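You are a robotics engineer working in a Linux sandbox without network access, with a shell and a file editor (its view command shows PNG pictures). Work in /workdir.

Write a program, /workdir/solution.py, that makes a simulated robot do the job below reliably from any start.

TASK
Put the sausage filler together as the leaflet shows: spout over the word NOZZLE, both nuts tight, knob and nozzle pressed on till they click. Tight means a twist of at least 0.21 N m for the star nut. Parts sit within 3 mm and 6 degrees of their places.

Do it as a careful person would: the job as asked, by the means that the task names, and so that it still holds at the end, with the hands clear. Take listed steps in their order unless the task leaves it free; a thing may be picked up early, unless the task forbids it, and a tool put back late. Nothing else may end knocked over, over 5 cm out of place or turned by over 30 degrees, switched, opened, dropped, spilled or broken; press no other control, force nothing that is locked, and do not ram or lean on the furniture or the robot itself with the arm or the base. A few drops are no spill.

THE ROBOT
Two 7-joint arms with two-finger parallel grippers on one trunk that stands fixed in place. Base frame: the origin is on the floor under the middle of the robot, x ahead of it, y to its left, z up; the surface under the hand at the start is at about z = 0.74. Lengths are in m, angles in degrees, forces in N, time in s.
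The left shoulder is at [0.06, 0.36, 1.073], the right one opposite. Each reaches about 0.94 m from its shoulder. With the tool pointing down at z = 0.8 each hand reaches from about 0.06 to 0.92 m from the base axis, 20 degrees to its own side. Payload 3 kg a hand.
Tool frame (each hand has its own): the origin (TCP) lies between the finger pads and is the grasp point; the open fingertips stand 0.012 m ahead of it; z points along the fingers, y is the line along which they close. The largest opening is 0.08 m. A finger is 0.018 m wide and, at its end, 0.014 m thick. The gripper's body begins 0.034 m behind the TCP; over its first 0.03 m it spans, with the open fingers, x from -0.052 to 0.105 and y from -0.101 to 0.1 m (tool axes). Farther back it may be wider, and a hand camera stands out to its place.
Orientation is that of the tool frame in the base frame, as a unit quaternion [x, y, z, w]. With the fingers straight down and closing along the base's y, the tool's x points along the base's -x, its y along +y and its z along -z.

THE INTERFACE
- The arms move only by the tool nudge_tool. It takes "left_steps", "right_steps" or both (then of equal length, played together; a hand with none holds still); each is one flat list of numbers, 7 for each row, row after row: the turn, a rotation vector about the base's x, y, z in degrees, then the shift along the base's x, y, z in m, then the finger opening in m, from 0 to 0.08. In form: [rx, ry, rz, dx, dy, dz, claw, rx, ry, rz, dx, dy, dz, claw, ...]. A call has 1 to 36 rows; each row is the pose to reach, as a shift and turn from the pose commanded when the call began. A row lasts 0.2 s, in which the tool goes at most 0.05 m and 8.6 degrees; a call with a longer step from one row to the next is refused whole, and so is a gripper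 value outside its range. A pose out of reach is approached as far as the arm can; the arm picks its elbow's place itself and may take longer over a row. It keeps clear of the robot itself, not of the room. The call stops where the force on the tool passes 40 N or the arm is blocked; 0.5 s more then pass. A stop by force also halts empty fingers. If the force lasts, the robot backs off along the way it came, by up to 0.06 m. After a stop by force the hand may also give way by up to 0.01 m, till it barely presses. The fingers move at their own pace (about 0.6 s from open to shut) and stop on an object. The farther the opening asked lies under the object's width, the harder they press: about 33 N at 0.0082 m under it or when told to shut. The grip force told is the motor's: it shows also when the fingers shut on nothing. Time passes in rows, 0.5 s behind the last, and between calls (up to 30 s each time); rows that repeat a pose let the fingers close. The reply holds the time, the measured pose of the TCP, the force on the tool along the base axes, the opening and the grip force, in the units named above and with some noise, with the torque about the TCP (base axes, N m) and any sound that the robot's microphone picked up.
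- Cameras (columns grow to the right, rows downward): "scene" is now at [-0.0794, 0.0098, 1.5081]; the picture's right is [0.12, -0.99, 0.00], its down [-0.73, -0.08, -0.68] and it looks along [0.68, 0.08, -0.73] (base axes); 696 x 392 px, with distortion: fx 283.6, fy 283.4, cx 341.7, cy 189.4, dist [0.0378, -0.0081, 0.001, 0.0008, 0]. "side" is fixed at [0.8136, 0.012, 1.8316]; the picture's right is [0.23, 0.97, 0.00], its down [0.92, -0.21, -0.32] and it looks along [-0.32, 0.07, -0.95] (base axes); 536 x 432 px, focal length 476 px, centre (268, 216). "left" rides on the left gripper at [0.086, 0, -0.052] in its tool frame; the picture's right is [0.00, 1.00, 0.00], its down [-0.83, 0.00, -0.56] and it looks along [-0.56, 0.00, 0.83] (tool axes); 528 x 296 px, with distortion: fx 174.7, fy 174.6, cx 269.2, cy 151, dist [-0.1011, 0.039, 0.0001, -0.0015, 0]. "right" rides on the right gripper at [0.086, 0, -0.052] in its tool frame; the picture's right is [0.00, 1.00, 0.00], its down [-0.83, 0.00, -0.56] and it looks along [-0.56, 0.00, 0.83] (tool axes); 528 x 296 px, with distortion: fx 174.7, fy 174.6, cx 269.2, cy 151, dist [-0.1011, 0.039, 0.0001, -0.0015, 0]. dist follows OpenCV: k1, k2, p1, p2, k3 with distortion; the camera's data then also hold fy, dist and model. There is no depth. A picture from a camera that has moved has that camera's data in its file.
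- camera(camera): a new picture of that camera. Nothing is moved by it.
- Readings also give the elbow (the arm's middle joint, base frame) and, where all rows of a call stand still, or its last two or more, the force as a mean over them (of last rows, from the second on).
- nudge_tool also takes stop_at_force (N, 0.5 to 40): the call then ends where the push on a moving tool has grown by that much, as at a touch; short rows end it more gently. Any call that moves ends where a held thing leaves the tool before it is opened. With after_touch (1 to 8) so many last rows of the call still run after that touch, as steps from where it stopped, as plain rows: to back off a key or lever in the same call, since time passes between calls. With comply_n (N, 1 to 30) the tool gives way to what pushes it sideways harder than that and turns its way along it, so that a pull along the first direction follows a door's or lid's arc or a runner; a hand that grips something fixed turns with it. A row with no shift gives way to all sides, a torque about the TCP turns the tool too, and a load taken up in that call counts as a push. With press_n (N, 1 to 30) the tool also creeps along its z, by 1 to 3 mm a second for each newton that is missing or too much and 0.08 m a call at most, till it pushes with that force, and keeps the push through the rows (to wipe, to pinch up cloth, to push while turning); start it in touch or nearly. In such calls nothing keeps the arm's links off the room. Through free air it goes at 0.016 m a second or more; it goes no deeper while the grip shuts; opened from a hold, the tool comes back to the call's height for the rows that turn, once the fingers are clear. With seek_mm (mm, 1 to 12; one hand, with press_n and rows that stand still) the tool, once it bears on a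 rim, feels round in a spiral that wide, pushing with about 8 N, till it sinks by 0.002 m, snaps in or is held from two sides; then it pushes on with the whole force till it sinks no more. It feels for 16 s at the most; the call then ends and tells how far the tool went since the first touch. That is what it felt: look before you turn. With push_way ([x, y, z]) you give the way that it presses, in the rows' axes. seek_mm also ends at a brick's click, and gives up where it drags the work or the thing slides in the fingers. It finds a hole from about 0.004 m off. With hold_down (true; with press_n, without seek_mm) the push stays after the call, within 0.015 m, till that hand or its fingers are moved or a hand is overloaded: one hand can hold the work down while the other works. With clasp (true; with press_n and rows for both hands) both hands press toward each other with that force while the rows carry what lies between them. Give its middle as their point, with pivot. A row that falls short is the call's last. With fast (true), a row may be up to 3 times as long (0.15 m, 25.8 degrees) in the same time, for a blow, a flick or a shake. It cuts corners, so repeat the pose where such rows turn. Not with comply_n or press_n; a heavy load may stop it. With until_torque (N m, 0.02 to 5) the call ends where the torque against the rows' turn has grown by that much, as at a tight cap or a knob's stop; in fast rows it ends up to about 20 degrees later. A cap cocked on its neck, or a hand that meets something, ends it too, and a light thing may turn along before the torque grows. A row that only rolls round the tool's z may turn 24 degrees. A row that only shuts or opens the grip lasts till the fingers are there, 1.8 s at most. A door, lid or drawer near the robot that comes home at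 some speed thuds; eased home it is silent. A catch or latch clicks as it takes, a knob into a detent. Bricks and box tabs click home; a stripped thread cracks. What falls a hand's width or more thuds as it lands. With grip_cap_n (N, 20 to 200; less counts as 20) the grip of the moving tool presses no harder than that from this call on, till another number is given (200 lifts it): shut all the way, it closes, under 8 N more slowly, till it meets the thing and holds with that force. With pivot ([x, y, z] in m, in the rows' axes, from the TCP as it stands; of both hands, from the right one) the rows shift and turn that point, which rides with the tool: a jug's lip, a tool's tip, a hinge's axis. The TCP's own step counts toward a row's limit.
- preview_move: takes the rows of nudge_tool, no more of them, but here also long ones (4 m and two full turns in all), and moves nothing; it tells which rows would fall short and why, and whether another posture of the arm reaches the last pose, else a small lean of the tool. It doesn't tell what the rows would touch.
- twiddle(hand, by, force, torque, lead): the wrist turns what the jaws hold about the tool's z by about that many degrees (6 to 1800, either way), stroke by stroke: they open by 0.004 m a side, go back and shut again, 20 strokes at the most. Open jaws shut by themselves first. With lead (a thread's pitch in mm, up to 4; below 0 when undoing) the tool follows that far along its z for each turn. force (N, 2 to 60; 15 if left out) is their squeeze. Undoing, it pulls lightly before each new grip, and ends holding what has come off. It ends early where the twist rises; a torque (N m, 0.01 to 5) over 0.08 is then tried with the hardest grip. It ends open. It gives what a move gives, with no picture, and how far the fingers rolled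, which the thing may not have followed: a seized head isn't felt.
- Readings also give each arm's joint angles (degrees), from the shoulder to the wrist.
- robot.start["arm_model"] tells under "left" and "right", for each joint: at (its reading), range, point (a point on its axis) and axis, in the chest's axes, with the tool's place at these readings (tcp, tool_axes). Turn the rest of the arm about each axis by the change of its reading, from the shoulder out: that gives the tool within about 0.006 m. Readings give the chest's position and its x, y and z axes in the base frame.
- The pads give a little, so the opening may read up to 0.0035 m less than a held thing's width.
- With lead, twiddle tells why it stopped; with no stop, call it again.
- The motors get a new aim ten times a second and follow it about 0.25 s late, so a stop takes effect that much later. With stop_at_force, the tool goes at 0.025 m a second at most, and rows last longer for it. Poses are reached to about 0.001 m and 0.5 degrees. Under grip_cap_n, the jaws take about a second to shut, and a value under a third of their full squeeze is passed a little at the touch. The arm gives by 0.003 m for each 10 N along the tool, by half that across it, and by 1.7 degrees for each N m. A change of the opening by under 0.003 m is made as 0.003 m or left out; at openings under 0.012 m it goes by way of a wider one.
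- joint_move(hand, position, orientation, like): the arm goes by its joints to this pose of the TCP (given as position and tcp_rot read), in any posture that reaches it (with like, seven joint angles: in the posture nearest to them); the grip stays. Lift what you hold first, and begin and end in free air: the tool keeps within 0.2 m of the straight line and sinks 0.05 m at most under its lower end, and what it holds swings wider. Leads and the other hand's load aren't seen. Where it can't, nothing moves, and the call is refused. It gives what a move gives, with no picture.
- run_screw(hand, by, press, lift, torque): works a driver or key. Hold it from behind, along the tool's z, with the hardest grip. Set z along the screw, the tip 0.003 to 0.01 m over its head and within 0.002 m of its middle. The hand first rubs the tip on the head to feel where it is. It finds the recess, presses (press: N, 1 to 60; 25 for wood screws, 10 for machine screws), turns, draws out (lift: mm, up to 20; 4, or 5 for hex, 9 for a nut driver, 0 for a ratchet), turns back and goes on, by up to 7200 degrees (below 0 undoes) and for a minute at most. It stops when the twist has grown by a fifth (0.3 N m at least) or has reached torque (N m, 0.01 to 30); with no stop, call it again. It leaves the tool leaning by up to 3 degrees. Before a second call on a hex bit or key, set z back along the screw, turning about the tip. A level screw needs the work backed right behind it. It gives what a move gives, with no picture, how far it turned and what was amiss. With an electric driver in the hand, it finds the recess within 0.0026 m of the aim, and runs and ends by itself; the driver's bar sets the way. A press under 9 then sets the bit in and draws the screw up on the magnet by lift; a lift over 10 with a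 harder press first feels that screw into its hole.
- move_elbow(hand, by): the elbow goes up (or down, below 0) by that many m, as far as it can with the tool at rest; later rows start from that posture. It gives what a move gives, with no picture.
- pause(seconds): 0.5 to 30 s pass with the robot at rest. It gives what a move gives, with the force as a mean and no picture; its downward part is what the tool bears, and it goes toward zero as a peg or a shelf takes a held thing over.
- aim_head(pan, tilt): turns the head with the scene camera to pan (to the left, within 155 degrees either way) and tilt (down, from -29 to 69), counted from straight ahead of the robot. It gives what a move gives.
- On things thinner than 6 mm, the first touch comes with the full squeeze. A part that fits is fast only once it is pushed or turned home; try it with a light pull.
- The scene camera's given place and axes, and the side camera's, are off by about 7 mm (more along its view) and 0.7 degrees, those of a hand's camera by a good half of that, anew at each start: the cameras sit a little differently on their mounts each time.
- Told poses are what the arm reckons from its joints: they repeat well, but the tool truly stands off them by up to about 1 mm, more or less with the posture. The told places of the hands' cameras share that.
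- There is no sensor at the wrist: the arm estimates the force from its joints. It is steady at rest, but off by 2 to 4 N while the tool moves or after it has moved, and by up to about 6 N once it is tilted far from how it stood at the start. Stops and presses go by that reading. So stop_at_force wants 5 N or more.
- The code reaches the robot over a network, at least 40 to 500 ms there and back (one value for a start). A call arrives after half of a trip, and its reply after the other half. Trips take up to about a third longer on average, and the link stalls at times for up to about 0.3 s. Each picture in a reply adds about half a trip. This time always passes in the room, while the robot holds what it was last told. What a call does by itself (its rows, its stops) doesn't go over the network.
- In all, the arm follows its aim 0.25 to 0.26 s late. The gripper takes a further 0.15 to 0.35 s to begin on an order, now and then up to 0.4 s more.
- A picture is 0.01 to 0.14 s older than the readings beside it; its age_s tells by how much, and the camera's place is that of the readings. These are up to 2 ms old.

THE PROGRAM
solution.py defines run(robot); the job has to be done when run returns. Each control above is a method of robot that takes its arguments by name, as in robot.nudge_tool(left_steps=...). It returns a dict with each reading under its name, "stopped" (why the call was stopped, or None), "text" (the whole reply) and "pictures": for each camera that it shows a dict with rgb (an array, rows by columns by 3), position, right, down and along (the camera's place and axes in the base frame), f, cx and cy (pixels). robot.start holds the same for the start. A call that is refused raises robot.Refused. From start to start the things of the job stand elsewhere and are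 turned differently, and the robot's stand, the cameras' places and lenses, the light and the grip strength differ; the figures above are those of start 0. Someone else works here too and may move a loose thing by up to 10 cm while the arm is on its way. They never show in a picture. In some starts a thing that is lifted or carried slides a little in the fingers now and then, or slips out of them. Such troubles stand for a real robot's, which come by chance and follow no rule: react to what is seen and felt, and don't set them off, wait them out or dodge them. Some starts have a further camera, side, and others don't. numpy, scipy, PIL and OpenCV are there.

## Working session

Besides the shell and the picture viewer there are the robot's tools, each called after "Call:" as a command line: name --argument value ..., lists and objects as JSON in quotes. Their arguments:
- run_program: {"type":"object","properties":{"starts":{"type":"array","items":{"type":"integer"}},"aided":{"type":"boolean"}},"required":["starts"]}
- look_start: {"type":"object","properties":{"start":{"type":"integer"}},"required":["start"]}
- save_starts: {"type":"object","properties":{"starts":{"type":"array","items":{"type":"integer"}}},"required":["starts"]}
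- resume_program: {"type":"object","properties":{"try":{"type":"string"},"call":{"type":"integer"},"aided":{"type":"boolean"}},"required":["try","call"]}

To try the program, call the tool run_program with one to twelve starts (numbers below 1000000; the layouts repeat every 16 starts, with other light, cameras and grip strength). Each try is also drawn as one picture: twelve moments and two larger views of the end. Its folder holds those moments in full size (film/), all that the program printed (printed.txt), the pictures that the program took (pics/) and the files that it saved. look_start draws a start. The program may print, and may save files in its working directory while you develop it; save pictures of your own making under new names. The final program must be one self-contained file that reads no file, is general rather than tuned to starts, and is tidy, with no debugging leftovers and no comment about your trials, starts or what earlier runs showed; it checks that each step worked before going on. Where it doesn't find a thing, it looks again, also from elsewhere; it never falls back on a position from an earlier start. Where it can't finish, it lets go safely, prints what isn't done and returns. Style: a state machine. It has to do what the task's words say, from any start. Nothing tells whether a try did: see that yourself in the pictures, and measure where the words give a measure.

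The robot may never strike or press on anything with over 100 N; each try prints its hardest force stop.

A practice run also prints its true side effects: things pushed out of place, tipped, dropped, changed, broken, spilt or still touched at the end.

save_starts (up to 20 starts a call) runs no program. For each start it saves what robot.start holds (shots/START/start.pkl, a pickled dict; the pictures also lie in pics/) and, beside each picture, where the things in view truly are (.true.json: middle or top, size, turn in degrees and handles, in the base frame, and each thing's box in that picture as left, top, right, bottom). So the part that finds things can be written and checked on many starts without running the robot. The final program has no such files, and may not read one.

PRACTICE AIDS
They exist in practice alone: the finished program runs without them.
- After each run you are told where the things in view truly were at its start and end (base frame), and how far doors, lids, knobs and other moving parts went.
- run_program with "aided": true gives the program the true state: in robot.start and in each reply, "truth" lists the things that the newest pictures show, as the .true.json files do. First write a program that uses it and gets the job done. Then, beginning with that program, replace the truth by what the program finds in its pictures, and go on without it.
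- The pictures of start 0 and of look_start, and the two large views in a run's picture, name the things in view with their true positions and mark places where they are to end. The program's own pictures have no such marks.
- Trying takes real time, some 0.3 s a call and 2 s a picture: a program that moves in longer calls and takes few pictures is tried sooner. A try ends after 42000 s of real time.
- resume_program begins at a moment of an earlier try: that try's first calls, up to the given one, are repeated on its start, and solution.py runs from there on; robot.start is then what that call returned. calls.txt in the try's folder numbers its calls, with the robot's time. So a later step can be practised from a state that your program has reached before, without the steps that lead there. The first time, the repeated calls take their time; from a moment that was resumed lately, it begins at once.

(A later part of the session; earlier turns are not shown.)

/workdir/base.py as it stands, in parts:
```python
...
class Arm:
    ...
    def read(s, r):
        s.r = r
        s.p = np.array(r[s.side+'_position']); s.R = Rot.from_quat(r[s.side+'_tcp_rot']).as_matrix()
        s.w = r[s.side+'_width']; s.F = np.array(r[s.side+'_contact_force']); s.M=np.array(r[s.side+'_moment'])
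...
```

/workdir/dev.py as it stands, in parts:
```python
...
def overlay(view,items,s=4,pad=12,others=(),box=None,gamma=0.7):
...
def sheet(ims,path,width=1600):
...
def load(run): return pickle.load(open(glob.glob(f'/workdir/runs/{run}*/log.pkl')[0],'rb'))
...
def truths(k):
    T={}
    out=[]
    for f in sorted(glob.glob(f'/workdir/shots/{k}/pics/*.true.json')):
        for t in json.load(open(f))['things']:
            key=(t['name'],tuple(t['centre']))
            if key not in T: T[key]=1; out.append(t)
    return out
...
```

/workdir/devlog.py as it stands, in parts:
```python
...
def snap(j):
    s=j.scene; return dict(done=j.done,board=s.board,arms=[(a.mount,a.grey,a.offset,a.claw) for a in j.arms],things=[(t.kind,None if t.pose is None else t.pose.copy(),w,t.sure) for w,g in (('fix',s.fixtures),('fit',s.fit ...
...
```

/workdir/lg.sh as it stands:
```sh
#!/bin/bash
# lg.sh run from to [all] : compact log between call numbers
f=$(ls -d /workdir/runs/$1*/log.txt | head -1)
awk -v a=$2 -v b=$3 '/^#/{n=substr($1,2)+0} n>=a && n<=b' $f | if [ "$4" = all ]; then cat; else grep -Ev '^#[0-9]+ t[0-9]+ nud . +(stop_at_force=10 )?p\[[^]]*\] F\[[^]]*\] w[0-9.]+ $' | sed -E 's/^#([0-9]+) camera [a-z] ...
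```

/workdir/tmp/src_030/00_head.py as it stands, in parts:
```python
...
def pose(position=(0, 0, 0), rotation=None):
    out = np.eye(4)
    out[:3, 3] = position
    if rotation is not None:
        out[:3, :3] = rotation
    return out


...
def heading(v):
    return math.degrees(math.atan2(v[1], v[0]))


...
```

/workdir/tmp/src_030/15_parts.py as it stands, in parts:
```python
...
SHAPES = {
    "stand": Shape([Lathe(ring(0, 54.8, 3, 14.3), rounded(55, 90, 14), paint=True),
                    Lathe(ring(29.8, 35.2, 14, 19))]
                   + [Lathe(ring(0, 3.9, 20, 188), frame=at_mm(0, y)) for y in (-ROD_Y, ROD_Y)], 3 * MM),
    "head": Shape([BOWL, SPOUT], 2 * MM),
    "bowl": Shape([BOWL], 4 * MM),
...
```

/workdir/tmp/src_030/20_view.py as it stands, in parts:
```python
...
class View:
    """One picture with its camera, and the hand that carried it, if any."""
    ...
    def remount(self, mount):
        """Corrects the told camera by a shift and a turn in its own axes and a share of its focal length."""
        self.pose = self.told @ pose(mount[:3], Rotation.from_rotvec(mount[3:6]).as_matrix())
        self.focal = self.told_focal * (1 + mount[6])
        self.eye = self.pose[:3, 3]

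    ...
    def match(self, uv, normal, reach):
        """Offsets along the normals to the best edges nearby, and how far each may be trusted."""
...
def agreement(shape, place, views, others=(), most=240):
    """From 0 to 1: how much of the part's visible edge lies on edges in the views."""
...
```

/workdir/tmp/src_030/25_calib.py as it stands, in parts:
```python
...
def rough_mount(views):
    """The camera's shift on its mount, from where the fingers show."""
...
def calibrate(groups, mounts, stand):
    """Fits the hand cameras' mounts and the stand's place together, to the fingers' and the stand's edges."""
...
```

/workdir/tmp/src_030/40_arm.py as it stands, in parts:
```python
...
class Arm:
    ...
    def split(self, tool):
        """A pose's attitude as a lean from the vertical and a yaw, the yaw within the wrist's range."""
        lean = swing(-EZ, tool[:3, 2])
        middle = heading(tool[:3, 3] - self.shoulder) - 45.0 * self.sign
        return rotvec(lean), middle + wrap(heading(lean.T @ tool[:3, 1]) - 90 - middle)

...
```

```bash
cd /workdir && export OMP_NUM_THREADS=1; cat src/25_calib.py; cat > t37.py <<'E'
exec(open('/workdir/dev.py').read())
for d in sorted(glob.glob(f'runs/{sys.argv[1]}*')):
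    k=int(d.split('start')[1]); S=pickle.load(open(d+'/snap.pkl','rb'))
    if not S: continue
    s=S[min(S)]; T=truths(k%16); st=[t for t in T if t['name']=='filler stand'][0]['centre']
    p=[p for kk,p,w,_ in s['things'] if kk=='stand'][0]
    print(k,'stand',np.round((p[:3,3]-[st[0],st[1],0.752])*1e3,1),round(heading(p[:3,0]),1),' '.join(str(np.round(np.r_[m[:3]*1e3,np.degrees(m[3:6]),m[6]*100],1)) for m,*_ in s['arms']))
E
python3 t37.py 030; python3 t37.py 025
```

```text
# ---------------------------------------------------------------- calibration

FINGER_EDGES = [((8.7, 8.3, -5.95), (8.7, 3.1, -5.95), 6), ((8.7, 9.38, -3.7), (8.7, 9.28, 6.8), 14),
                ((8.7, 13.5, 9.1), (8.7, 3.1, 9.1), 9), ((8.7, 14.31, 7.1), (8.7, 14.4, -2.3), 14),
                ((8.9, 16.1, -7.2), (9.9, 24.0, -20.6), 16), ((-8.7, 3.7, -5.95), (-8.7, 7.3, -5.95), 4)]
MOUNT_SPREAD = np.array([3 * MM, 3 * MM, 6 * MM, 0.005, 0.005, 0.005, 0.006])


def finger_edges(view):
    """The fingers' sharp edges, as points and tangents in the base frame."""
    points, tangents = [], []
    for a, b, count in FINGER_EDGES:
        for mirror in ([1, 1, 1], [1, -1, 1]):
            points.append((np.linspace(a, b, count) * MM + EY * view.opening / 2) * mirror)
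            tangents.append(np.tile(unit(np.subtract(b, a)) * mirror, (count, 1)))
    return apply(view.tool, np.vstack(points)), np.vstack(tangents) @ view.tool[:3, :3].T


def lattice(*spans):
    """All combinations from (reach, step) spans about zero."""
    axes = [np.arange(-round(reach / step), round(reach / step) + 1) * step for reach, step in spans]
    return np.stack(np.meshgrid(*axes, indexing="ij"), -1).reshape(-1, len(axes))


def edge_votes(view, points, normal, shifts):
    """For each shift of the points, the edge strength that they collect."""
    strength = view.edge(view.project(points + shifts[:, None]), normal)
    return (strength / (strength + EDGE)).sum(1)


def rough_mount(views):
    """The camera's shift on its mount, from where the fingers show."""
    shifts = lattice((9 * MM, 0.9 * MM), (9 * MM, 0.9 * MM), (17 * MM, 1.7 * MM))
    votes = np.zeros(len(shifts))
    for view in views:
        points, tangents = (x[::2] for x in finger_edges(view))
        votes += edge_votes(view, points, view.normals(points, tangents)[1], -shifts @ view.pose[:3, :3].T)
    return np.r_[shifts[votes.argmax()], np.zeros(4)]


def calibrate(groups, mounts, stand):
    """Fits the hand cameras' mounts and the stand's place together, to the fingers' and the stand's edges."""
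    mounts = np.array(mounts)
    count = mounts.size + 4
    for reach in (4, 3, 2, 2, 1.5, 1.5, 1.2):
        spread = np.r_[np.tile(MOUNT_SPREAD, len(groups)), 0.05, 0.05, 0.05, 0.5]
        normal_matrix = np.diag(spread ** -2.0)
        pull = -np.r_[mounts.ravel(), np.zeros(4)] / spread ** 2
        for k, views in enumerate(groups):
            for view in views:
                view.remount(mounts[k])
                fingers, tangents = finger_edges(view)
                uv, normal = view.normals(fingers, tangents)
                points, stand_uv, stand_normal, _ = outline_in(view, SHAPES["stand"], stand, (), 300)
                points, uv, normal = np.vstack([fingers, points]), np.vstack([uv, stand_uv]), np.vstack([normal, stand_normal])
                on_stand = np.arange(len(points)) >= len(fingers)
                miss, trust = view.match(uv, normal, reach)
                weight = trust * view.shows(uv) * np.where(on_stand, 0.3, 1.0) / (1 + (miss / (0.35 * reach)) ** 2)
                rows = np.zeros((len(points), count))
                for i, move in enumerate((EX, EY, EZ, np.cross(EZ, points - stand[:3, 3]))):
                    rows[:, i - 4] = np.sum((view.project(points + 1e-5 * move) - uv) * normal, 1) * 1e5 * on_stand
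                for i, change in enumerate(np.eye(7) * 1e-5):
                    view.remount(mounts[k] + change)
                    rows[:, 7 * k + i] = np.sum((view.project(points) - uv) * normal, 1) * 1e5
                normal_matrix += rows.T * weight @ rows
                pull += rows.T * weight @ miss
        step = np.linalg.solve(normal_matrix, pull)
        mounts = mounts + step[:-4].reshape(mounts.shape)
        stand = pose(stand[:3, 3] + step[-4:-1], turn(EZ, math.degrees(step[-1])) @ stand[:3, :3])
    for mount, views in zip(mounts, groups):
        for view in views:
            view.remount(mount)
    return mounts, stand


def rough_rectangle(layers, views, height, half, cell):
    """Where the rectangle of these half sizes lies that the layers (one for each view) mark, and how well (0 to 1)."""
    x, y = np.meshgrid(np.arange(0.1, 1.1, cell), np.arange(-0.8, 0.8, cell), indexing="ij")
    points = np.dstack([x, y, np.full_like(x, height)])
    marked = np.sort([sample(np.float32(layer), view.project(points)) for layer, view in zip(layers, views)], 0)[-2:].mean(0)
    around = lattice(*[(math.hypot(*half) + 0.03, cell)] * 2, (0, 1))
    best = (-1.0, None)
    for yaw in np.arange(-90, 90, 0.45 / max(half)):
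        beyond = np.max(np.abs(around @ turn(EZ, yaw))[:, :2] - half, 1).reshape(math.isqrt(len(around)), -1)
        inner, outer = beyond < 0, (beyond >= 0) & (beyond < 0.02)
        score = cv2.filter2D(marked, -1, np.float32(inner / inner.sum() - outer / outer.sum()))
        cell_at = np.unravel_index(score.argmax(), score.shape)
        if score[cell_at] > best[0]:
            best = (float(score[cell_at]), pose(points[cell_at], turn(EZ, yaw)))
    return best


def rough_stand(views, floor):
    """Where the stand's red plate lies on a floor of about this height, and how well it shows."""
    layers = [np.clip((r / (g + 8) - 1.35) / 0.3, 0, 1) * (b > 0.72 * g) * (r > 1.05 * b)
              for r, g, b in (cv2.split(np.float32(view.rgb)) for view in views)]
    score, plate = rough_rectangle(layers, views, floor + PLATE_TOP, SHAPES["stand"].high[:2], 3 * MM)
    return score, shifted(plate, -EZ * PLATE_TOP)


def find_board(views, stand):
    """The board is what has the grey of the stand's surroundings."""
    layers = [np.linalg.norm((tones_of(view.rgb) - view.grey) / (0.55, 0.14, 0.14), axis=2) < 1 for view in views]
    shape, height = SHAPES["board"], stand[2, 3]
    board = rough_rectangle(layers, views, height, shape.high[:2], 8 * MM)[1]
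    board = search(shape, [spun(board, yaw) for yaw in (-1, 0, 1)], views, lattice((0.03, 0.003), (0.03, 0.003), (0, 1)))[0]
    return fit(shape, board, views, leeway([0.01, 0.01, 1e-5], [0.01, 0.01, 2]))


def find_leaflet(views, board):
    """The leaflet stands on the table somewhere behind the board."""
    shape = SHAPES["leaflet"]
    behind = board @ pose([SHAPES["board"].high[0] + shape.high[0] + 0.07, 0, SHAPES["board"].low[2]])
    guesses = [spun(behind, yaw) for yaw in range(-20, 21, 2)]
    leaflet = search(shape, guesses, views[::2], lattice((0.08, 0.004), (0.132, 0.006), (0, 1)), most=60)[0]
    return fit(shape, leaflet, views, leeway([0.01, 0.01, 0.001], [0.1, 0.1, 2]))


def facing_the_word(views, stand):
    """The stand's pose with its -x toward the white word NOZZLE on the plate."""
    def whiteness(place):
        points = apply(place, lattice((4 * MM, MM), (20 * MM, MM), (0, 1)) + [-45 * MM, 0, PLATE_TOP])
        return -np.mean(np.vstack([view.tones(points[view.sees(points)]) for view in views])[:, 1])

    return max((stand, spun(stand, 180)), key=whiteness)


def search(shape, guesses, views, shifts, others=(), most=90):
    """Each guess at its best shift, ranked by the edge strength under its outline."""
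    ranked = []
    for place in guesses:
        votes, count = np.zeros(len(shifts)), 5
        for view in views:
            points, _, normal, _ = outline_in(view, shape, place, others, most)
            if len(points):
                votes += edge_votes(view, points, normal, shifts)
                count += len(points)
        ranked.append((votes.max() / count, shifted(place, shifts[votes.argmax()])))
    return [place for _, place in sorted(ranked, key=lambda found: -found[0])]


16 stand [ 0.  -0.4  0.9] -0.1 [ 2.1 -0.2 -3.6 -0.   0.   0.2  0.2] [ 0.2 -4.4 -0.5 -0.   0.1  0.1 -0.1]
17 stand [ 0.2  0.2 -1. ] 0.4 [ 0.8  2.3 -2.6 -0.2  0.5  0.1  0. ] [-1.2  0.3 -7.5  0.1  0.   0.1  0.3]
18 stand [0.2 0.9 1.3] 0.1 [ 0.4 -1.8  1.4  0.   0.3 -0.4  0.2] [ 0.  -3.3 -4.1  0.1 -0.2  0.4 -0. ]
19 stand [-0.3  0.6  1. ] -0.1 [-0.8 -0.3  0.2  0.4 -0.2  0.2  0.2] [ 2.8 -2.4  7.1  0.2  0.2  0.1 -0.2]
20 stand [ 1.  -0.2 -2.1] 0.1 [ 1.6  4.9  0.5 -0.   0.3 -0.1 -0. ] [-1.4  2.9  7.3 -0.2  0.1  0.4 -0. ]
21 stand [ 0.4  1.8 -4. ] 0.4 [ 2.5  1.  -8.5 -0.3 -0.4 -0.2  0.1] [-0.1  0.6 -2.5  0.4  0.2 -0.1  0.1]
23 stand [ 1.1 -0.1  1.2] -0.1 [-0.4  0.8 -0.3  0.6  0.1 -0.1  0.1] [ 0.3 -0.1  7.8 -0.2  0.1  0.   0. ]
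24 stand [-0.2 -0.5  0.4] -0.2 [ 1.8 -1.3 -0.6  0.2 -0.3 -0.1  0.3] [ 1.9  0.9  8.7 -0.2  0.2  0.1 -0. ]
25 stand [0.1 0.1 1.8] 0.1 [ 0.7 -4.   0.3  0.1  0.4 -0.2  0.2] [ 2.6  1.9 -2.8  0.  -0.2 -0.4 -0. ]
26 stand [ 0.8 -0.2  1.6] -0.2 [ 2.3 -5.  -8.2  0.2 -0.   0.  -0.1] [ 5.2 -1.4  3.9 -0.1 -0.1 -0.1  0.1]
27 stand [-0.6  0.1 -2.8] 0.1 [-0.2  3.2 -2.   0.5  0.   0.1  0.4] [ 1.1  0.8 -9.5 -0.3 -0.3 -0.1 -0.7]
10 stand [0.2 0.2 0.3] -0.0 [-0.3 -0.4  0.6 -0.1  0.3 -0.2  0.1] [-2.9 -0.6  0.6  0.1 -0.2 -0.1  0.2]
11 stand [-0.   0.1  1. ] -0.0 [-4.4  0.7 -0.   0.2 -0.   0.2  0.1] [ 2.2  0.9 -5.6  0.3 -0.1  0.1  0.2]
12 stand [-0.2  0.5  0.6] 0.1 [-2.6  0.8 -7.7 -0.1 -0.1 -0.6  0. ] [-0.8 -4.3 -0.  -0.2  0.1  0.1  0. ]
13 stand [ 0.7 -0.3 -1.9] -0.0 [-0.9 -1.6 -1.5 -0.4  0.3 -0.4 -0. ] [ 0.4 -3.8  8.8  0.3 -0.5 -0.2 -0.2]
14 stand [-0.4 -0.7  1. ] -0.0 [-3.1 -1.5  5.3 -0.1  0.2 -0.2  0.2] [ 2.   3.6  1.4  0.5 -0.2 -0.2  0.1]
15 stand [-0.4  0.7  1.4] 0.1 [ 2.2  1.1 -2.8 -0.   0.2  0.1  0.2] [ 0.8 -1.4 -0.8  0.1  0.  -0.1  0. ]
2 stand [ 0.7 -1.3  0.2] -0.0 [ 3.   0.8  4.   0.1  0.2 -0.2  0.2] [ 4.  -0.   5.9 -0.   0.1 -0.2 -0.2]
3 stand [1.7 0.7 0.5] 0.1 [-3.7 -1.7  5.1  0.2  0.2 -0.  -0.1] [-0.5  1.   7.6  0.1 -0.2  0.1  0.1]
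4 stand [ 0.1 -0.2  1.8] 0.1 [-0.3 -1.4  1.3  0.1  0.3  0.1  0.4] [-4.   0.8  7.9 -0.   0.   0.2 -0.1]
6 stand [-0.1  0.5  1. ] 0.0 [-1.9  1.9 -5.7  0.  -0.   0.1  0.1] [-0.2 -3.  -1.2  0.5 -0.1 -0.1  0.1]
7 stand [-0.4  0.5 -0.5] 0.2 [ 2.   2.3 -1.9  0.1  0.1  0.6  0. ] [ 2.3  4.9 -5.3 -0.3 -0.2 -0.2  0. ]
8 stand [ 0.4 -0.7  0.3] -0.1 [ 0.4 -4.1  5.8  0.   0.1 -0.   0.4] [ 0.4 -1.9  2.8 -0.1  0.1 -0.1  0. ]
```

```bash
cd /workdir && export OMP_NUM_THREADS=1; ./lg.sh 030_start27 95 150 | cut -c1-170 | head -60
```

```text
#95 t206 nud r p[670.6 -159.2 829.5] F[0.3, -1.6, 2.3] w0.0799 
[29] follow nozzle [0.73, 0.74] [670.2 -143.9 752.1] ax[-0.136 0.986 -0.096] yaw97.9 
#97 t207 nud r p[670.4 -159.2 793.7] F[-0.3, -1.4, 1.8] w0.0799 
[30] follow nozzle [0.7, 0.7] [670.1 -143.9 752.1] ax[-0.135 0.986 -0.096] yaw97.8 
#99 t208 nud r sf=10 p[669.7 -159.3 789.4] F[1.6, -1.2, 0.4] w0.0799 
#100 t209 nud r sf=10 p[670.5 -159.3 789.3] F[0.9, -1.0, 0.8] w0.0799 
#101 t212 nud r sf=7.0 p[670.1 -159. 767.8] F[-0.4, -1.5, 1.6] w0.0799 TOUCH
#102 t218 nud r press_n=8.0 p[679.1 -213.9 769.3] F[-1.5, 2.4, 5.2] w0.0799 
#103 t219 nud r p[678.3 -215.6 771.8] F[-1.2, -1.6, 0.3] w0.0799 
#104 t220 nud r p[679.7 -214.3 775.5] F[-0.2, -2.8, 0.5] w0.0799 
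#105 t222 nud r p[679.2 -213.7 835.2] F[-0.2, -1.5, 0.7] w0.0799 
== SEARCH step0 nozzle
#107 t225 nud r p[631.2 -174.4 948.1] F[0.5, -1.5, 1.1] w0.0799 
#108 t226 nud r p[631.2 -174.3 919.8] F[-1.3, -2.8, 0.9] w0.0799 
[31]
#111 t229 nud r p[632.1 -129.2 920.1] F[0.0, -0.9, 0.7] w0.0799 
[32]
#114 t235 nud r p[643.2 -133.3 922.8] F[-2.9, -2.2, 0.9] w0.0799 
#115 t237 nud r p[645.4 -134.8 923.5] F[-1.5, -2.5, 0.4] w0.0799 
[33] closely nozzle True 0.56 [677.8 -192.9 752.1] ax[-0.132 0.987 -0.096] yaw97.6 
== PLAN step0 after call 116
== PICK step0 head left direct=True cost5.3 room22 lean0 w5
#118 t247 nud r p[621.6 -561.9 1069.1] F[-1.3, -0.2, -0.9] w0.0799 
#119 t248 nud r p[621. -580.8 1075.] F[-2.4, -1.1, -0.3] w0.0799 
#121 t252 nud l p[476.2 251.5 945.7] F[0.8, 1.6, 1.1] w0.0235 
[34] follow head [0.38, 0.39] [510.3 249.1 749.2] yaw-0.8 
#123 t254 nud l p[478.4 250.1 856.8] F[-1.1, 1.1, 3.0] w0.0235 
[35] follow head [0.3, 0.3] [510.3 248.3 749.2] yaw-1.2 
#125 t256 nud l p[478.6 250.1 821.9] F[1.2, 2.1, 2.0] w0.0235 
[36] follow head [0.28, 0.27] [510. 248.2 749.2] yaw-1.2 
#127 t257 nud l sf=10 p[478.7 249.3 821.8] F[0.4, 1.3, 1.8] w0.0235 
#128 t258 nud l sf=10 p[477.7 249.4 821.8] F[1.4, 1.8, 1.0] w0.0235 
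#129 t260 nud l sf=7.0 p[478.2 250.1 798.1] F[1.3, 1.4, 1.0] w0.0235 TOUCH
#130 t261 nud l p[478.1 250.2 799.2] F[0.7, 1.2, 1.1] w0.0235 
#131 t263 nud l p[478.1 250.3 799.2] F[1.0, 1.5, 1.2] w0.0048 
#132 t266 nud l sf=11 p[478.8 249.8 838.8] F[0.2, 0.3, -2.8] w0.0048 
[37] load 0.34 [1.4 32.2 47.4] ax[-0.04 -0. -0.999] yaw90.7 
== AIM step0 head
#135 t270 nud l p[522. 31.4 1011.2] F[0.4, 1.1, -1.3] w0.0048 
[38] load 0.36 [1.2 32. 47.4] ax[-0.037 -0. -0.999] yaw91.4 
 stand True [0.48, 0.48] [494.3 29.8 749.2] yaw0.2 
 stand True [0.48, 0.48] [494.3 29.8 749.3] yaw0.2 
 base [494.3 29.8 749.3] yaw0.2
#137 t272 nud l p[463. 30.8 1011.8] F[1.0, 0.9, -1.5] w0.0048 
#138 t279 nud l sf=10 p[463.5 29.4 834.2] F[1.2, 1.0, -0.3] w0.0048 
#139 t280 nud l sf=10 p[462.7 30.2 834.1] F[1.1, 0.1, -0.8] w0.0048 
#140 t281 nud l sf=10 p[462.7 30.3 834.5] F[0.7, -0.1, -1.2] w0.0048 
[39] load 0.38 [1.4 31.8 47.3] ax[-0.036 0.001 -0.999] yaw90.6 
 stand True [0.35, 0.31] [494. 30.6 749.3] yaw-0.6 
 stand True [0.42, 0.42] [494.5 30.5 749.3] yaw-0.1 
 base [494.5 30.5 749.3] yaw-0.1
#142 t283 nud l sf=10 p[463.8 30.6 828.1] F[0.4, 1.1, 1.0] w0.0048 
#143 t284 nud l sf=10 p[463.6 30.9 828.2] F[0.6, 0.6, -1.0] w0.0048 
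[40] load 0.34 [1.5 31.8 47.3] ax[-0.033 0.002 -0.999] yaw90.3 
 stand True [0.33, 0.28] [494.2 30.7 749.3] yaw-0.6 
 stand True [0.4, 0.4] [494.6 30.5 749.4] yaw-0.2 
 base [494.6 30.5 749.4] yaw-0.2
== INSERT step0 head
#145 t285 nud l sf=10 p[462.9 31.2 827.5] F[1.3, 0.5, -1.1] w0.0048 
#146 t286 nud l sf=10 p[462.8 30.1 826.6] F[1.3, 0.7, 0.1] w0.0048 
```

```bash
cd /workdir && export OMP_NUM_THREADS=1; cat src/20_view.py
```

```text
# ---------------------------------------------------------------- pictures

def sample(image, uv):
    shape = uv.shape[:-1]
    if uv.size == 0:
        return np.zeros(shape + image.shape[2:], np.float32)
    uv = uv.reshape(-1, 2).astype(np.float32)
    pad = -len(uv) % 256
    grid = np.vstack([uv, np.zeros((pad, 2), np.float32)]).reshape(-1, 256, 2)
    out = cv2.remap(image, grid, None, cv2.INTER_LINEAR, borderMode=cv2.BORDER_CONSTANT)
    return out.reshape(len(uv) + pad, -1)[:len(uv)].reshape(shape + image.shape[2:])


def tones_of(rgb):
    """Colours as log brightness, log red to green and log blue to green."""
    r, g, b = np.moveaxis(np.float32(rgb) + 8, -1, 0)
    return np.log(np.stack([(r + g + b) / 3, r / g, b / g], -1))


class View:
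    """One picture with its camera, and the hand that carried it, if any."""

    def __init__(self, picture, mount=None, opening=None, grey=(0.0, 0.0, 0.0)):
        self.rgb = np.ascontiguousarray(picture["rgb"][..., :3])
        self.size = np.array(self.rgb.shape[1::-1])
        self.told_focal = np.array([picture["f"], picture.get("fy", picture["f"])], float)
        self.centre = np.array([picture["cx"], picture["cy"]], float) - 0.5
        self.dist = np.array(picture.get("dist", np.zeros(5)), float)
        u, _, vt = np.linalg.svd(np.array([picture["right"], picture["down"], picture["along"]], float).T)
        self.told = pose(picture["position"], u @ vt)
        self.opening, self.grey = opening, np.array(grey, np.float32)
        self.tool = None if opening is None else self.told @ inverse(CAMERA)
        self.carried = []
        self._tensor = self._clear = None
        self.remount(np.zeros(7) if mount is None else mount)

    def remount(self, mount):
        """Corrects the told camera by a shift and a turn in its own axes and a share of its focal length."""
        self.pose = self.told @ pose(mount[:3], Rotation.from_rotvec(mount[3:6]).as_matrix())
        self.focal = self.told_focal * (1 + mount[6])
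        self.eye = self.pose[:3, 3]

    def project(self, points):
        p = (points - self.eye) @ self.pose[:3, :3]
        ahead = p[..., 2] > 0.01
        x, y = (np.clip(p[..., k] / np.where(ahead, p[..., 2], 1.0), -3, 3) for k in (0, 1))
        k1, k2, p1, p2, k3 = self.dist
        rr = x * x + y * y
        radial = 1 + rr * (k1 + rr * (k2 + rr * k3))
        uv = np.stack([x * radial + 2 * p1 * x * y + p2 * (rr + 2 * x * x),
                       y * radial + p1 * (rr + 2 * y * y) + 2 * p2 * x * y], -1) * self.focal + self.centre
        uv[~ahead | (rr > 4.5)] = -999.0
        return uv

    def shows(self, uv, margin=3):
        return np.all((uv > margin) & (uv < self.size - 1 - margin), -1)

    def rays(self, uv):
        """Directions through these pixels, in the camera's own axes, with z = 1."""
        lens = np.array([[self.focal[0], 0, self.centre[0]], [0, self.focal[1], self.centre[1]], [0, 0, 1]])
        xy = cv2.undistortPointsIter(np.asarray(uv, float).reshape(-1, 1, 2), lens, self.dist, None, None,
                                     (cv2.TERM_CRITERIA_COUNT, 30, 0)).reshape(-1, 2)
        return np.c_[xy, np.ones(len(xy))]

    @property
    def tensor(self):
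        """The colour gradient's outer product relative to the local brightness, at twice the resolution."""
        if self._tensor is None:
            big = cv2.resize(self.rgb.astype(np.float32), None, fx=2, fy=2, interpolation=cv2.INTER_CUBIC)
            r, g, b = cv2.split(big)
            grey = cv2.GaussianBlur((r + g + b) / 3, (0, 0), 1.1)
            gain = 1 / (cv2.GaussianBlur(grey, (0, 0), 5) + 30)
            out = np.zeros(big.shape, np.float32)
            for channel in (grey, cv2.GaussianBlur(r - b, (0, 0), 1.6) * 0.8,
                            cv2.GaussianBlur(g - (r + b) / 2, (0, 0), 1.6) * 0.8):
                gx, gy = (cv2.Sobel(channel, cv2.CV_32F, dx, 1 - dx) * gain / 4 for dx in (1, 0))
                out += cv2.merge([gx * gx, gx * gy, gy * gy])
            self._tensor = out
        return self._tensor

    @property
    def clear(self):
        """The picture's pixels that the fingers leave free."""
        if self._clear is None:
            uv = np.dstack(np.meshgrid(*(np.arange(1.5, n, 4) for n in self.size)))
            hidden = self.behind_fingers(apply(self.pose, self.rays(uv))).reshape(uv.shape[:2])
            free = cv2.erode(np.float32(~hidden), np.ones((3, 3)))
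            self._clear = cv2.resize(free, tuple(int(n) for n in self.size))
        return self._clear

    def tones(self, points):
        """The tones at these points, less that of the board's grey."""
        return tones_of(sample(self.rgb, self.project(points))) - self.grey

    def edge(self, uv, normal):
        """How strong an edge runs through each pixel across the given normal."""
        j = sample(self.tensor, uv * 2 + 0.5)
        nx, ny = normal[..., 0], normal[..., 1]
        across = j[..., 0] * nx * nx + 2 * j[..., 1] * nx * ny + j[..., 2] * ny * ny
        return np.sqrt(np.maximum(3 * across - 2 * (j[..., 0] + j[..., 2]), 0))

    def behind_fingers(self, points):
        hidden = np.zeros(len(points), bool)
        if self.tool is None:
            return hidden
        back = inverse(self.tool)
        p, eye = apply(back, points), apply(back, self.eye)
        for side in (1, -1):
            for (y0, z0), (y1, z1), thick, half in FINGER_LINKS:
                along = unit([0, side * (y1 - y0), z1 - z0])
                axes = np.array([EX, np.cross(along, EX), along])
                middle = np.array([0, side * (self.opening / 2 + (y0 + y1) / 2), (z0 + z1) / 2])
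                extent = np.array([half, thick / 2, math.hypot(y1 - y0, z1 - z0) / 2])
                a, d = (p - middle) @ axes.T, (eye - p) @ axes.T + 1e-9
                t0, t1 = (-extent - a) / d, (extent - a) / d
                hidden |= np.maximum(np.minimum(t0, t1).max(1), 0) < np.minimum(np.maximum(t0, t1).min(1), 1)
        return hidden

    def sees(self, points, others=()):
        """Which points lie in the picture, hidden neither by the hand and its load nor by the other (shape, pose)s."""
        seen = self.shows(self.project(points)) & ~self.behind_fingers(points)
        seen[seen] = in_sight(points[seen], self.eye, [*self.carried, *others])
        return seen

    def normals(self, points, tangents):
        uv = self.project(points)
        along = self.project(points + tangents * 1e-4) - uv
        return uv, unit(along[:, ::-1] * [1, -1])

    def match(self, uv, normal, reach):
        """Offsets along the normals to the best edges nearby, and how far each may be trusted."""
        step = 0.5 if reach > 2 else 0.25
        offsets = np.arange(-reach - step, reach + 1.5 * step, step)
        strength = self.edge(uv[:, None] + offsets[:, None] * normal[:, None], normal[:, None])
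        left, mid, right = strength[:, :-2], strength[:, 1:-1], strength[:, 2:]
        merit = mid / (mid + EDGE) * ((mid >= left) & (mid > right))
        merit = merit ** 2 * np.exp(-0.5 * (offsets[1:-1] / (0.6 * reach)) ** 2)
        rows, k = np.arange(len(uv)), merit.argmax(1)
        left, mid, right = left[rows, k], mid[rows, k], right[rows, k]
        fine = np.clip((right - left) / np.maximum(2 * (2 * mid - left - right), 1e-9), -0.5, 0.5)
        return offsets[k + 1] + fine * step, (mid / (mid + EDGE)) ** 2 * (merit[rows, k] > 0)


EDGE = 0.05
CAMERA = pose([0.0863, 0.0, -0.052], np.array([EY, unit([-0.827, 0, -0.5622]), unit([-0.5622, 0, 0.827])]).T)
FINGER_LINKS = [((0.0070, -0.0087), (0.0070, 0.0115), 0.0156, 0.0098),
                ((0.0120, -0.0055), (0.0240, -0.0295), 0.0080, 0.0110),
                ((0.0130, -0.0255), (0.0130, -0.0435), 0.0280, 0.0110)]


def outline_in(view, shape, place, others, most):
    """The part's edges that this view shows: points, pixels, normals and which are silhouette."""
    points, tangents, rim = shape.contour(apply(inverse(place), view.eye), most)
    points, tangents = apply(place, points), tangents @ place[:3, :3].T
    keep = view.sees(points, others) & (np.abs(np.sum(unit(view.eye - points) * tangents, 1)) < 0.97)
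    return (points[keep], *view.normals(points[keep], tangents[keep]), rim[keep])


def leeway(shift, degrees, axes=None):
    """The information matrix of a pose known to these spreads along and about the axes."""
    spread = np.r_[np.broadcast_to(shift, 3), np.radians(np.broadcast_to(degrees, 3))]
    frame = np.kron(np.eye(2), np.eye(3) if axes is None else axes)
    return frame @ np.diag(spread ** -2.0) @ frame.T


def fit(shape, guess, views, prior, others=(), reaches=(5, 4, 3, 2, 1.5, 1.2), most=240, pivot=None):
    """Moves the part from the guess till its edges lie on those in the views."""
    pivot = shape.middle if pivot is None else pivot
    place = guess
    for reach in reaches:
        centre = apply(place, pivot)
        away = np.r_[centre - apply(guess, pivot), rotvec(place[:3, :3] @ guess[:3, :3].T)]
        rows, misses, trusts = [], [], []
        for view in views:
            points, uv, normal, _ = outline_in(view, shape, place, others, most)
            if len(points) < 6:
                continue
            miss, trust = view.match(uv, normal, reach)
            slope = np.stack([np.sum((view.project(points + 1e-4 * e) - uv) * normal, 1) for e in np.eye(3)], 1) * 1e4
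            rows.append(np.c_[slope, np.cross(points - centre, slope)])
            misses.append(miss)
            trusts.append(trust)
        if not rows:
            break
        rows, misses, trusts = np.vstack(rows), np.concatenate(misses), np.concatenate(trusts)
        step = np.zeros(6)
        for _ in range(4):
            weight = trusts / (1 + ((misses - rows @ step) / (0.35 * reach)) ** 2) / max(reach / 1.5, 1) ** 2
            step = np.linalg.solve(rows.T * weight @ rows + prior, rows.T * weight @ misses - prior @ away)
        place = shifted(turned(place, Rotation.from_rotvec(step[3:]).as_matrix(), centre), step[:3])
    return rigid(place)


def agreement(shape, place, views, others=(), most=240):
    """From 0 to 1: how much of the part's visible edge lies on edges in the views."""
    total = count = 0.0
    for view in views:
        points, uv, normal, rim = outline_in(view, shape, place, others, most)
        if len(points):
            miss, trust = view.match(uv, normal, 1.5)
            weight = np.where(rim, 1.0, 0.5)
            total += np.sum(weight * np.sqrt(trust) * np.exp(-0.5 * (miss / 0.8) ** 2))
            count += weight.sum()
    return total / (count + 5)
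```

```bash
cd /workdir && export OMP_NUM_THREADS=1; cat > t38.py <<'E'
exec(open('/workdir/dev.py').read())
def survey_views(run):
    L=[e for e in load(run) if e['side']!='scene'][:12]
    return [[View(e['pic'],np.zeros(7),e['opening']) for e in L[k*6:k*6+6]] for k in (0,1)]
if __name__=='__main__':
  ims=[]
  for run in sys.argv[1:]:
    k=int(run.split('start')[1]); st=[t for t in truths(k%16) if t['name']=='filler stand'][0]['centre']
    G=survey_views(run); near=[v for g in G for v in g[3:5]]
    for z in (0.746,0.749,0.752,0.755):
        M=[]
        for g in G:
            for v in g: v.remount(np.zeros(7))
            M.append(rough_mount(g[:3]))
        m,s=calibrate(G,M,pose([st[0],st[1],z]))
        print(k,z,np.round((s[:3,3]-[st[0],st[1],0.752])*1e3,1),round(agreement(SHAPES['stand'],s,near),3),' '.join(str(np.round(np.r_[x[:3]*1e3,np.degrees(x[3:6]),x[6]*100],1)) for x in m))
        if z==0.752: ims+=[overlay(v,[(SHAPES['stand'],s)],s=390) for v in near[::3]]
  sheet(ims,'tmp/see.png')
E
python3 t38.py 030_start21 030_start27 030_start20 030_start16
```

```text
21 0.746 [ 0.4  1.  -1.4] 0.498 [ 2.5  0.7 -8.6 -0.5 -0.4 -0.2  0.4] [ 0.   0.5 -2.3  0.3  0.2 -0.1 -0.1]
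21 0.749 [ 0.5  1.2 -0.6] 0.494 [ 2.5  0.6 -8.5 -0.6 -0.4 -0.2  0.2] [ 0.1  0.3 -2.4  0.2  0.1 -0.1  0.2]
21 0.752 [ 0.5  1.4 -0.2] 0.494 [ 2.5  0.5 -8.4 -0.6 -0.4 -0.2  0.2] [-0.   0.2 -2.5  0.1  0.1 -0.1  0.2]
21 0.755 [ 0.5  1.5 -0.1] 0.493 [ 2.5  0.6 -8.4 -0.6 -0.4 -0.2  0.2] [-0.   0.2 -2.4  0.1  0.2 -0.1  0.2]
27 0.746 [-0.6  0.1 -3.1] 0.533 [-0.1  3.2 -1.9  0.5  0.   0.1  0.3] [ 1.1  0.8 -9.5 -0.3 -0.3 -0.1 -0.6]
27 0.749 [-0.6 -0.  -2.4] 0.532 [-0.2  3.1 -2.1  0.4  0.   0.1  0.6] [ 1.2  0.8 -9.3 -0.3 -0.3 -0.  -0.8]
27 0.752 [-0.6 -0.1 -1.9] 0.531 [-0.1  3.  -2.3  0.4  0.   0.1  0.8] [ 1.2  0.8 -9.2 -0.3 -0.3 -0.  -0.9]
27 0.755 [-0.6 -0.1 -1.6] 0.53 [-0.1  3.  -2.3  0.3  0.   0.2  0.8] [ 1.2  0.8 -9.2 -0.3 -0.3 -0.  -0.9]
20 0.746 [ 1.  -0.2 -2.1] 0.504 [ 1.6  4.9  0.5 -0.   0.3 -0.1 -0. ] [-1.4  2.9  7.3 -0.2  0.1  0.4 -0.1]
20 0.749 [ 1.3 -0.2 -0.2] 0.505 [ 1.6  4.6  0.6 -0.2  0.3 -0.1  0.1] [-1.4  2.6  7.4 -0.4  0.1  0.4  0. ]
20 0.752 [ 1.3 -0.2  0. ] 0.504 [ 1.5  4.7  0.4 -0.2  0.3 -0.1  0.3] [-1.4  2.6  7.4 -0.4  0.1  0.4 -0. ]
20 0.755 [ 1.3 -0.1  0. ] 0.503 [ 1.5  4.7  0.4 -0.2  0.3 -0.1  0.3] [-1.4  2.6  7.4 -0.4  0.1  0.4 -0. ]
16 0.746 [ 0.  -0.3 -1. ] 0.552 [ 2.2 -0.  -3.2  0.1 -0.   0.2 -0.3] [ 0.2 -4.3 -0.9  0.1  0.1  0.1  0.2]
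16 0.749 [ 0.1 -0.4  0.6] 0.555 [ 2.2 -0.2 -3.6 -0.   0.   0.2  0.2] [ 0.2 -4.4 -0.6 -0.   0.1  0.1 -0.1]
16 0.752 [ 0.  -0.4  0.9] 0.555 [ 2.1 -0.2 -3.6 -0.   0.   0.2  0.2] [ 0.2 -4.4 -0.5 -0.   0.1  0.1 -0.1]
16 0.755 [ 0.  -0.4  0.9] 0.555 [ 2.1 -0.2 -3.6 -0.   0.   0.2  0.2] [ 0.2 -4.4 -0.5 -0.   0.1  0.1 -0.1]
```

```bash
cd /workdir && export OMP_NUM_THREADS=1; python3 - <<'E'
import glob,re,pickle,numpy as np
np.set_printoptions(precision=1,suppress=True,linewidth=170)
for d in sorted(glob.glob('/workdir/runs/025_start*')+glob.glob('/workdir/runs/030_start*')):
    S=pickle.load(open(d+'/snap.pkl','rb'))
    if not S: continue
    s=S[max(S)]; z=[p for k,p,w,_ in S[min(S)]['things'] if k=='stand'][0][2,3]*1e3
    off={'l':s['arms'][0][2]*1e3,'r':s['arms'][1][2]*1e3}; out=[]; state=''
    for l in open(d+'/log.txt'):
        if l.startswith('=='): state=l
        m=re.match(r'#\d+ t\d+ nud (.) press_n=([\d.]+) (hold_down=True )?p\[(.*?)\] F\[(.*?)\]',l)
        if m:
            zz=float(m.group(4).split()[2]); F=float(m.group(5).split(',')[2])
            if m.group(3) and F>20: out.append(f"brace {m.group(1)} {zz:.1f} cam {zz+off[m.group(1)][2]:.1f}")
    print(d[-11:],f'{z:.1f}',off['l'],off['r'],out)
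E
```

```text
025_start10 752.3 [-0.9  0.5  0.1] [ 0.5  0.5 -0.5] ['brace l 1002.7 cam 1002.8']
025_start11 753.0 [-0.1 -0.6  0.2] [-0.3  0.2 -0.4] ['brace r 1002.5 cam 1002.1']
025_start12 752.6 [-0.7  0.2  0.2] [ 0.5  0.8 -0.4] []
025_start13 750.1 [0.6 0.3 0. ] [ 0.5 -0.7 -0.1] ['brace l 1002.7 cam 1002.7']
025_start14 753.0 [-0.5 -0.3 -0.2] [-0.8  0.2 -0.2] ['brace l 1002.7 cam 1002.5']
025_start15 753.4 [-0.7  0.1  0. ] [-0.4  0.8 -0.2] []
/025_start2 752.2 [ 0.7  0.  -0.1] [-0.2 -1.3 -0.1] []
/025_start3 752.5 [-0.3  1.  -0. ] [ 1.4  0.  -0.1] ['brace l 1002.5 cam 1002.5']
/025_start4 753.8 [-0.8  0.2  0.1] [ 0.3  1.1 -0.7] []
/025_start6 753.0 [-0.3 -0.1  0.2] [-0.8  1.  -0.4] []
/025_start7 751.5 [ 1.2 -0.9  0.1] [-0.9 -0.9 -0.2] ['brace r 1002.5 cam 1002.3']
/025_start8 752.3 [-0.1 -0.9  0.1] [-0.9 -0.3 -0.4] ['brace r 1002.9 cam 1002.5']
030_start16 752.9 [ 0.3 -0.6  0.3] [-0.5 -0.5 -0.1] ['brace l 1002.4 cam 1002.7']
030_start17 751.0 [-0.9  0.7  0.1] [ 0.5  0.6 -0.1] ['brace l 1002.9 cam 1003.0']
030_start18 753.3 [-0.5  0.5  0.1] [ 0.9  1.2 -0.2] []
030_start19 753.0 [-0.6 -0.3  0.1] [-0.4  0.7 -0.3] ['brace l 1002.9 cam 1003.0']
030_start20 749.9 [0.7 0.7 0.2] [ 0.9 -0.8 -0.1] []
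030_start21 748.0 [-0.4  0.3  0.2] [ 0.1  0.6 -0.1] ['brace r 1002.9 cam 1002.8', 'brace l 1002.8 cam 1003.0', 'brace l 1002.6 cam 1002.8', 'brace r 1003.2 cam 1003.1']
030_start23 753.2 [ 0.6 -0.9  0.3] [-0.6 -0.4 -0.2] ['brace r 1002.7 cam 1002.5']
030_start24 752.4 [ 0.5 -1.  -0.1] [-1.1 -0.5 -0.6] ['brace l 1002.8 cam 1002.7']
030_start25 753.8 [-0.9  0.4  0.2] [ 0.2  1.2 -0.4] ['brace l 1002.7 cam 1002.9']
030_start26 753.6 [ 0.7 -0.4  0.1] [-0.5 -0.8 -0.2] ['brace l 1002.7 cam 1002.8']
030_start27 749.2 [-0.4 -0.9  0. ] [-2.5 -0.3 -4.3] []
```

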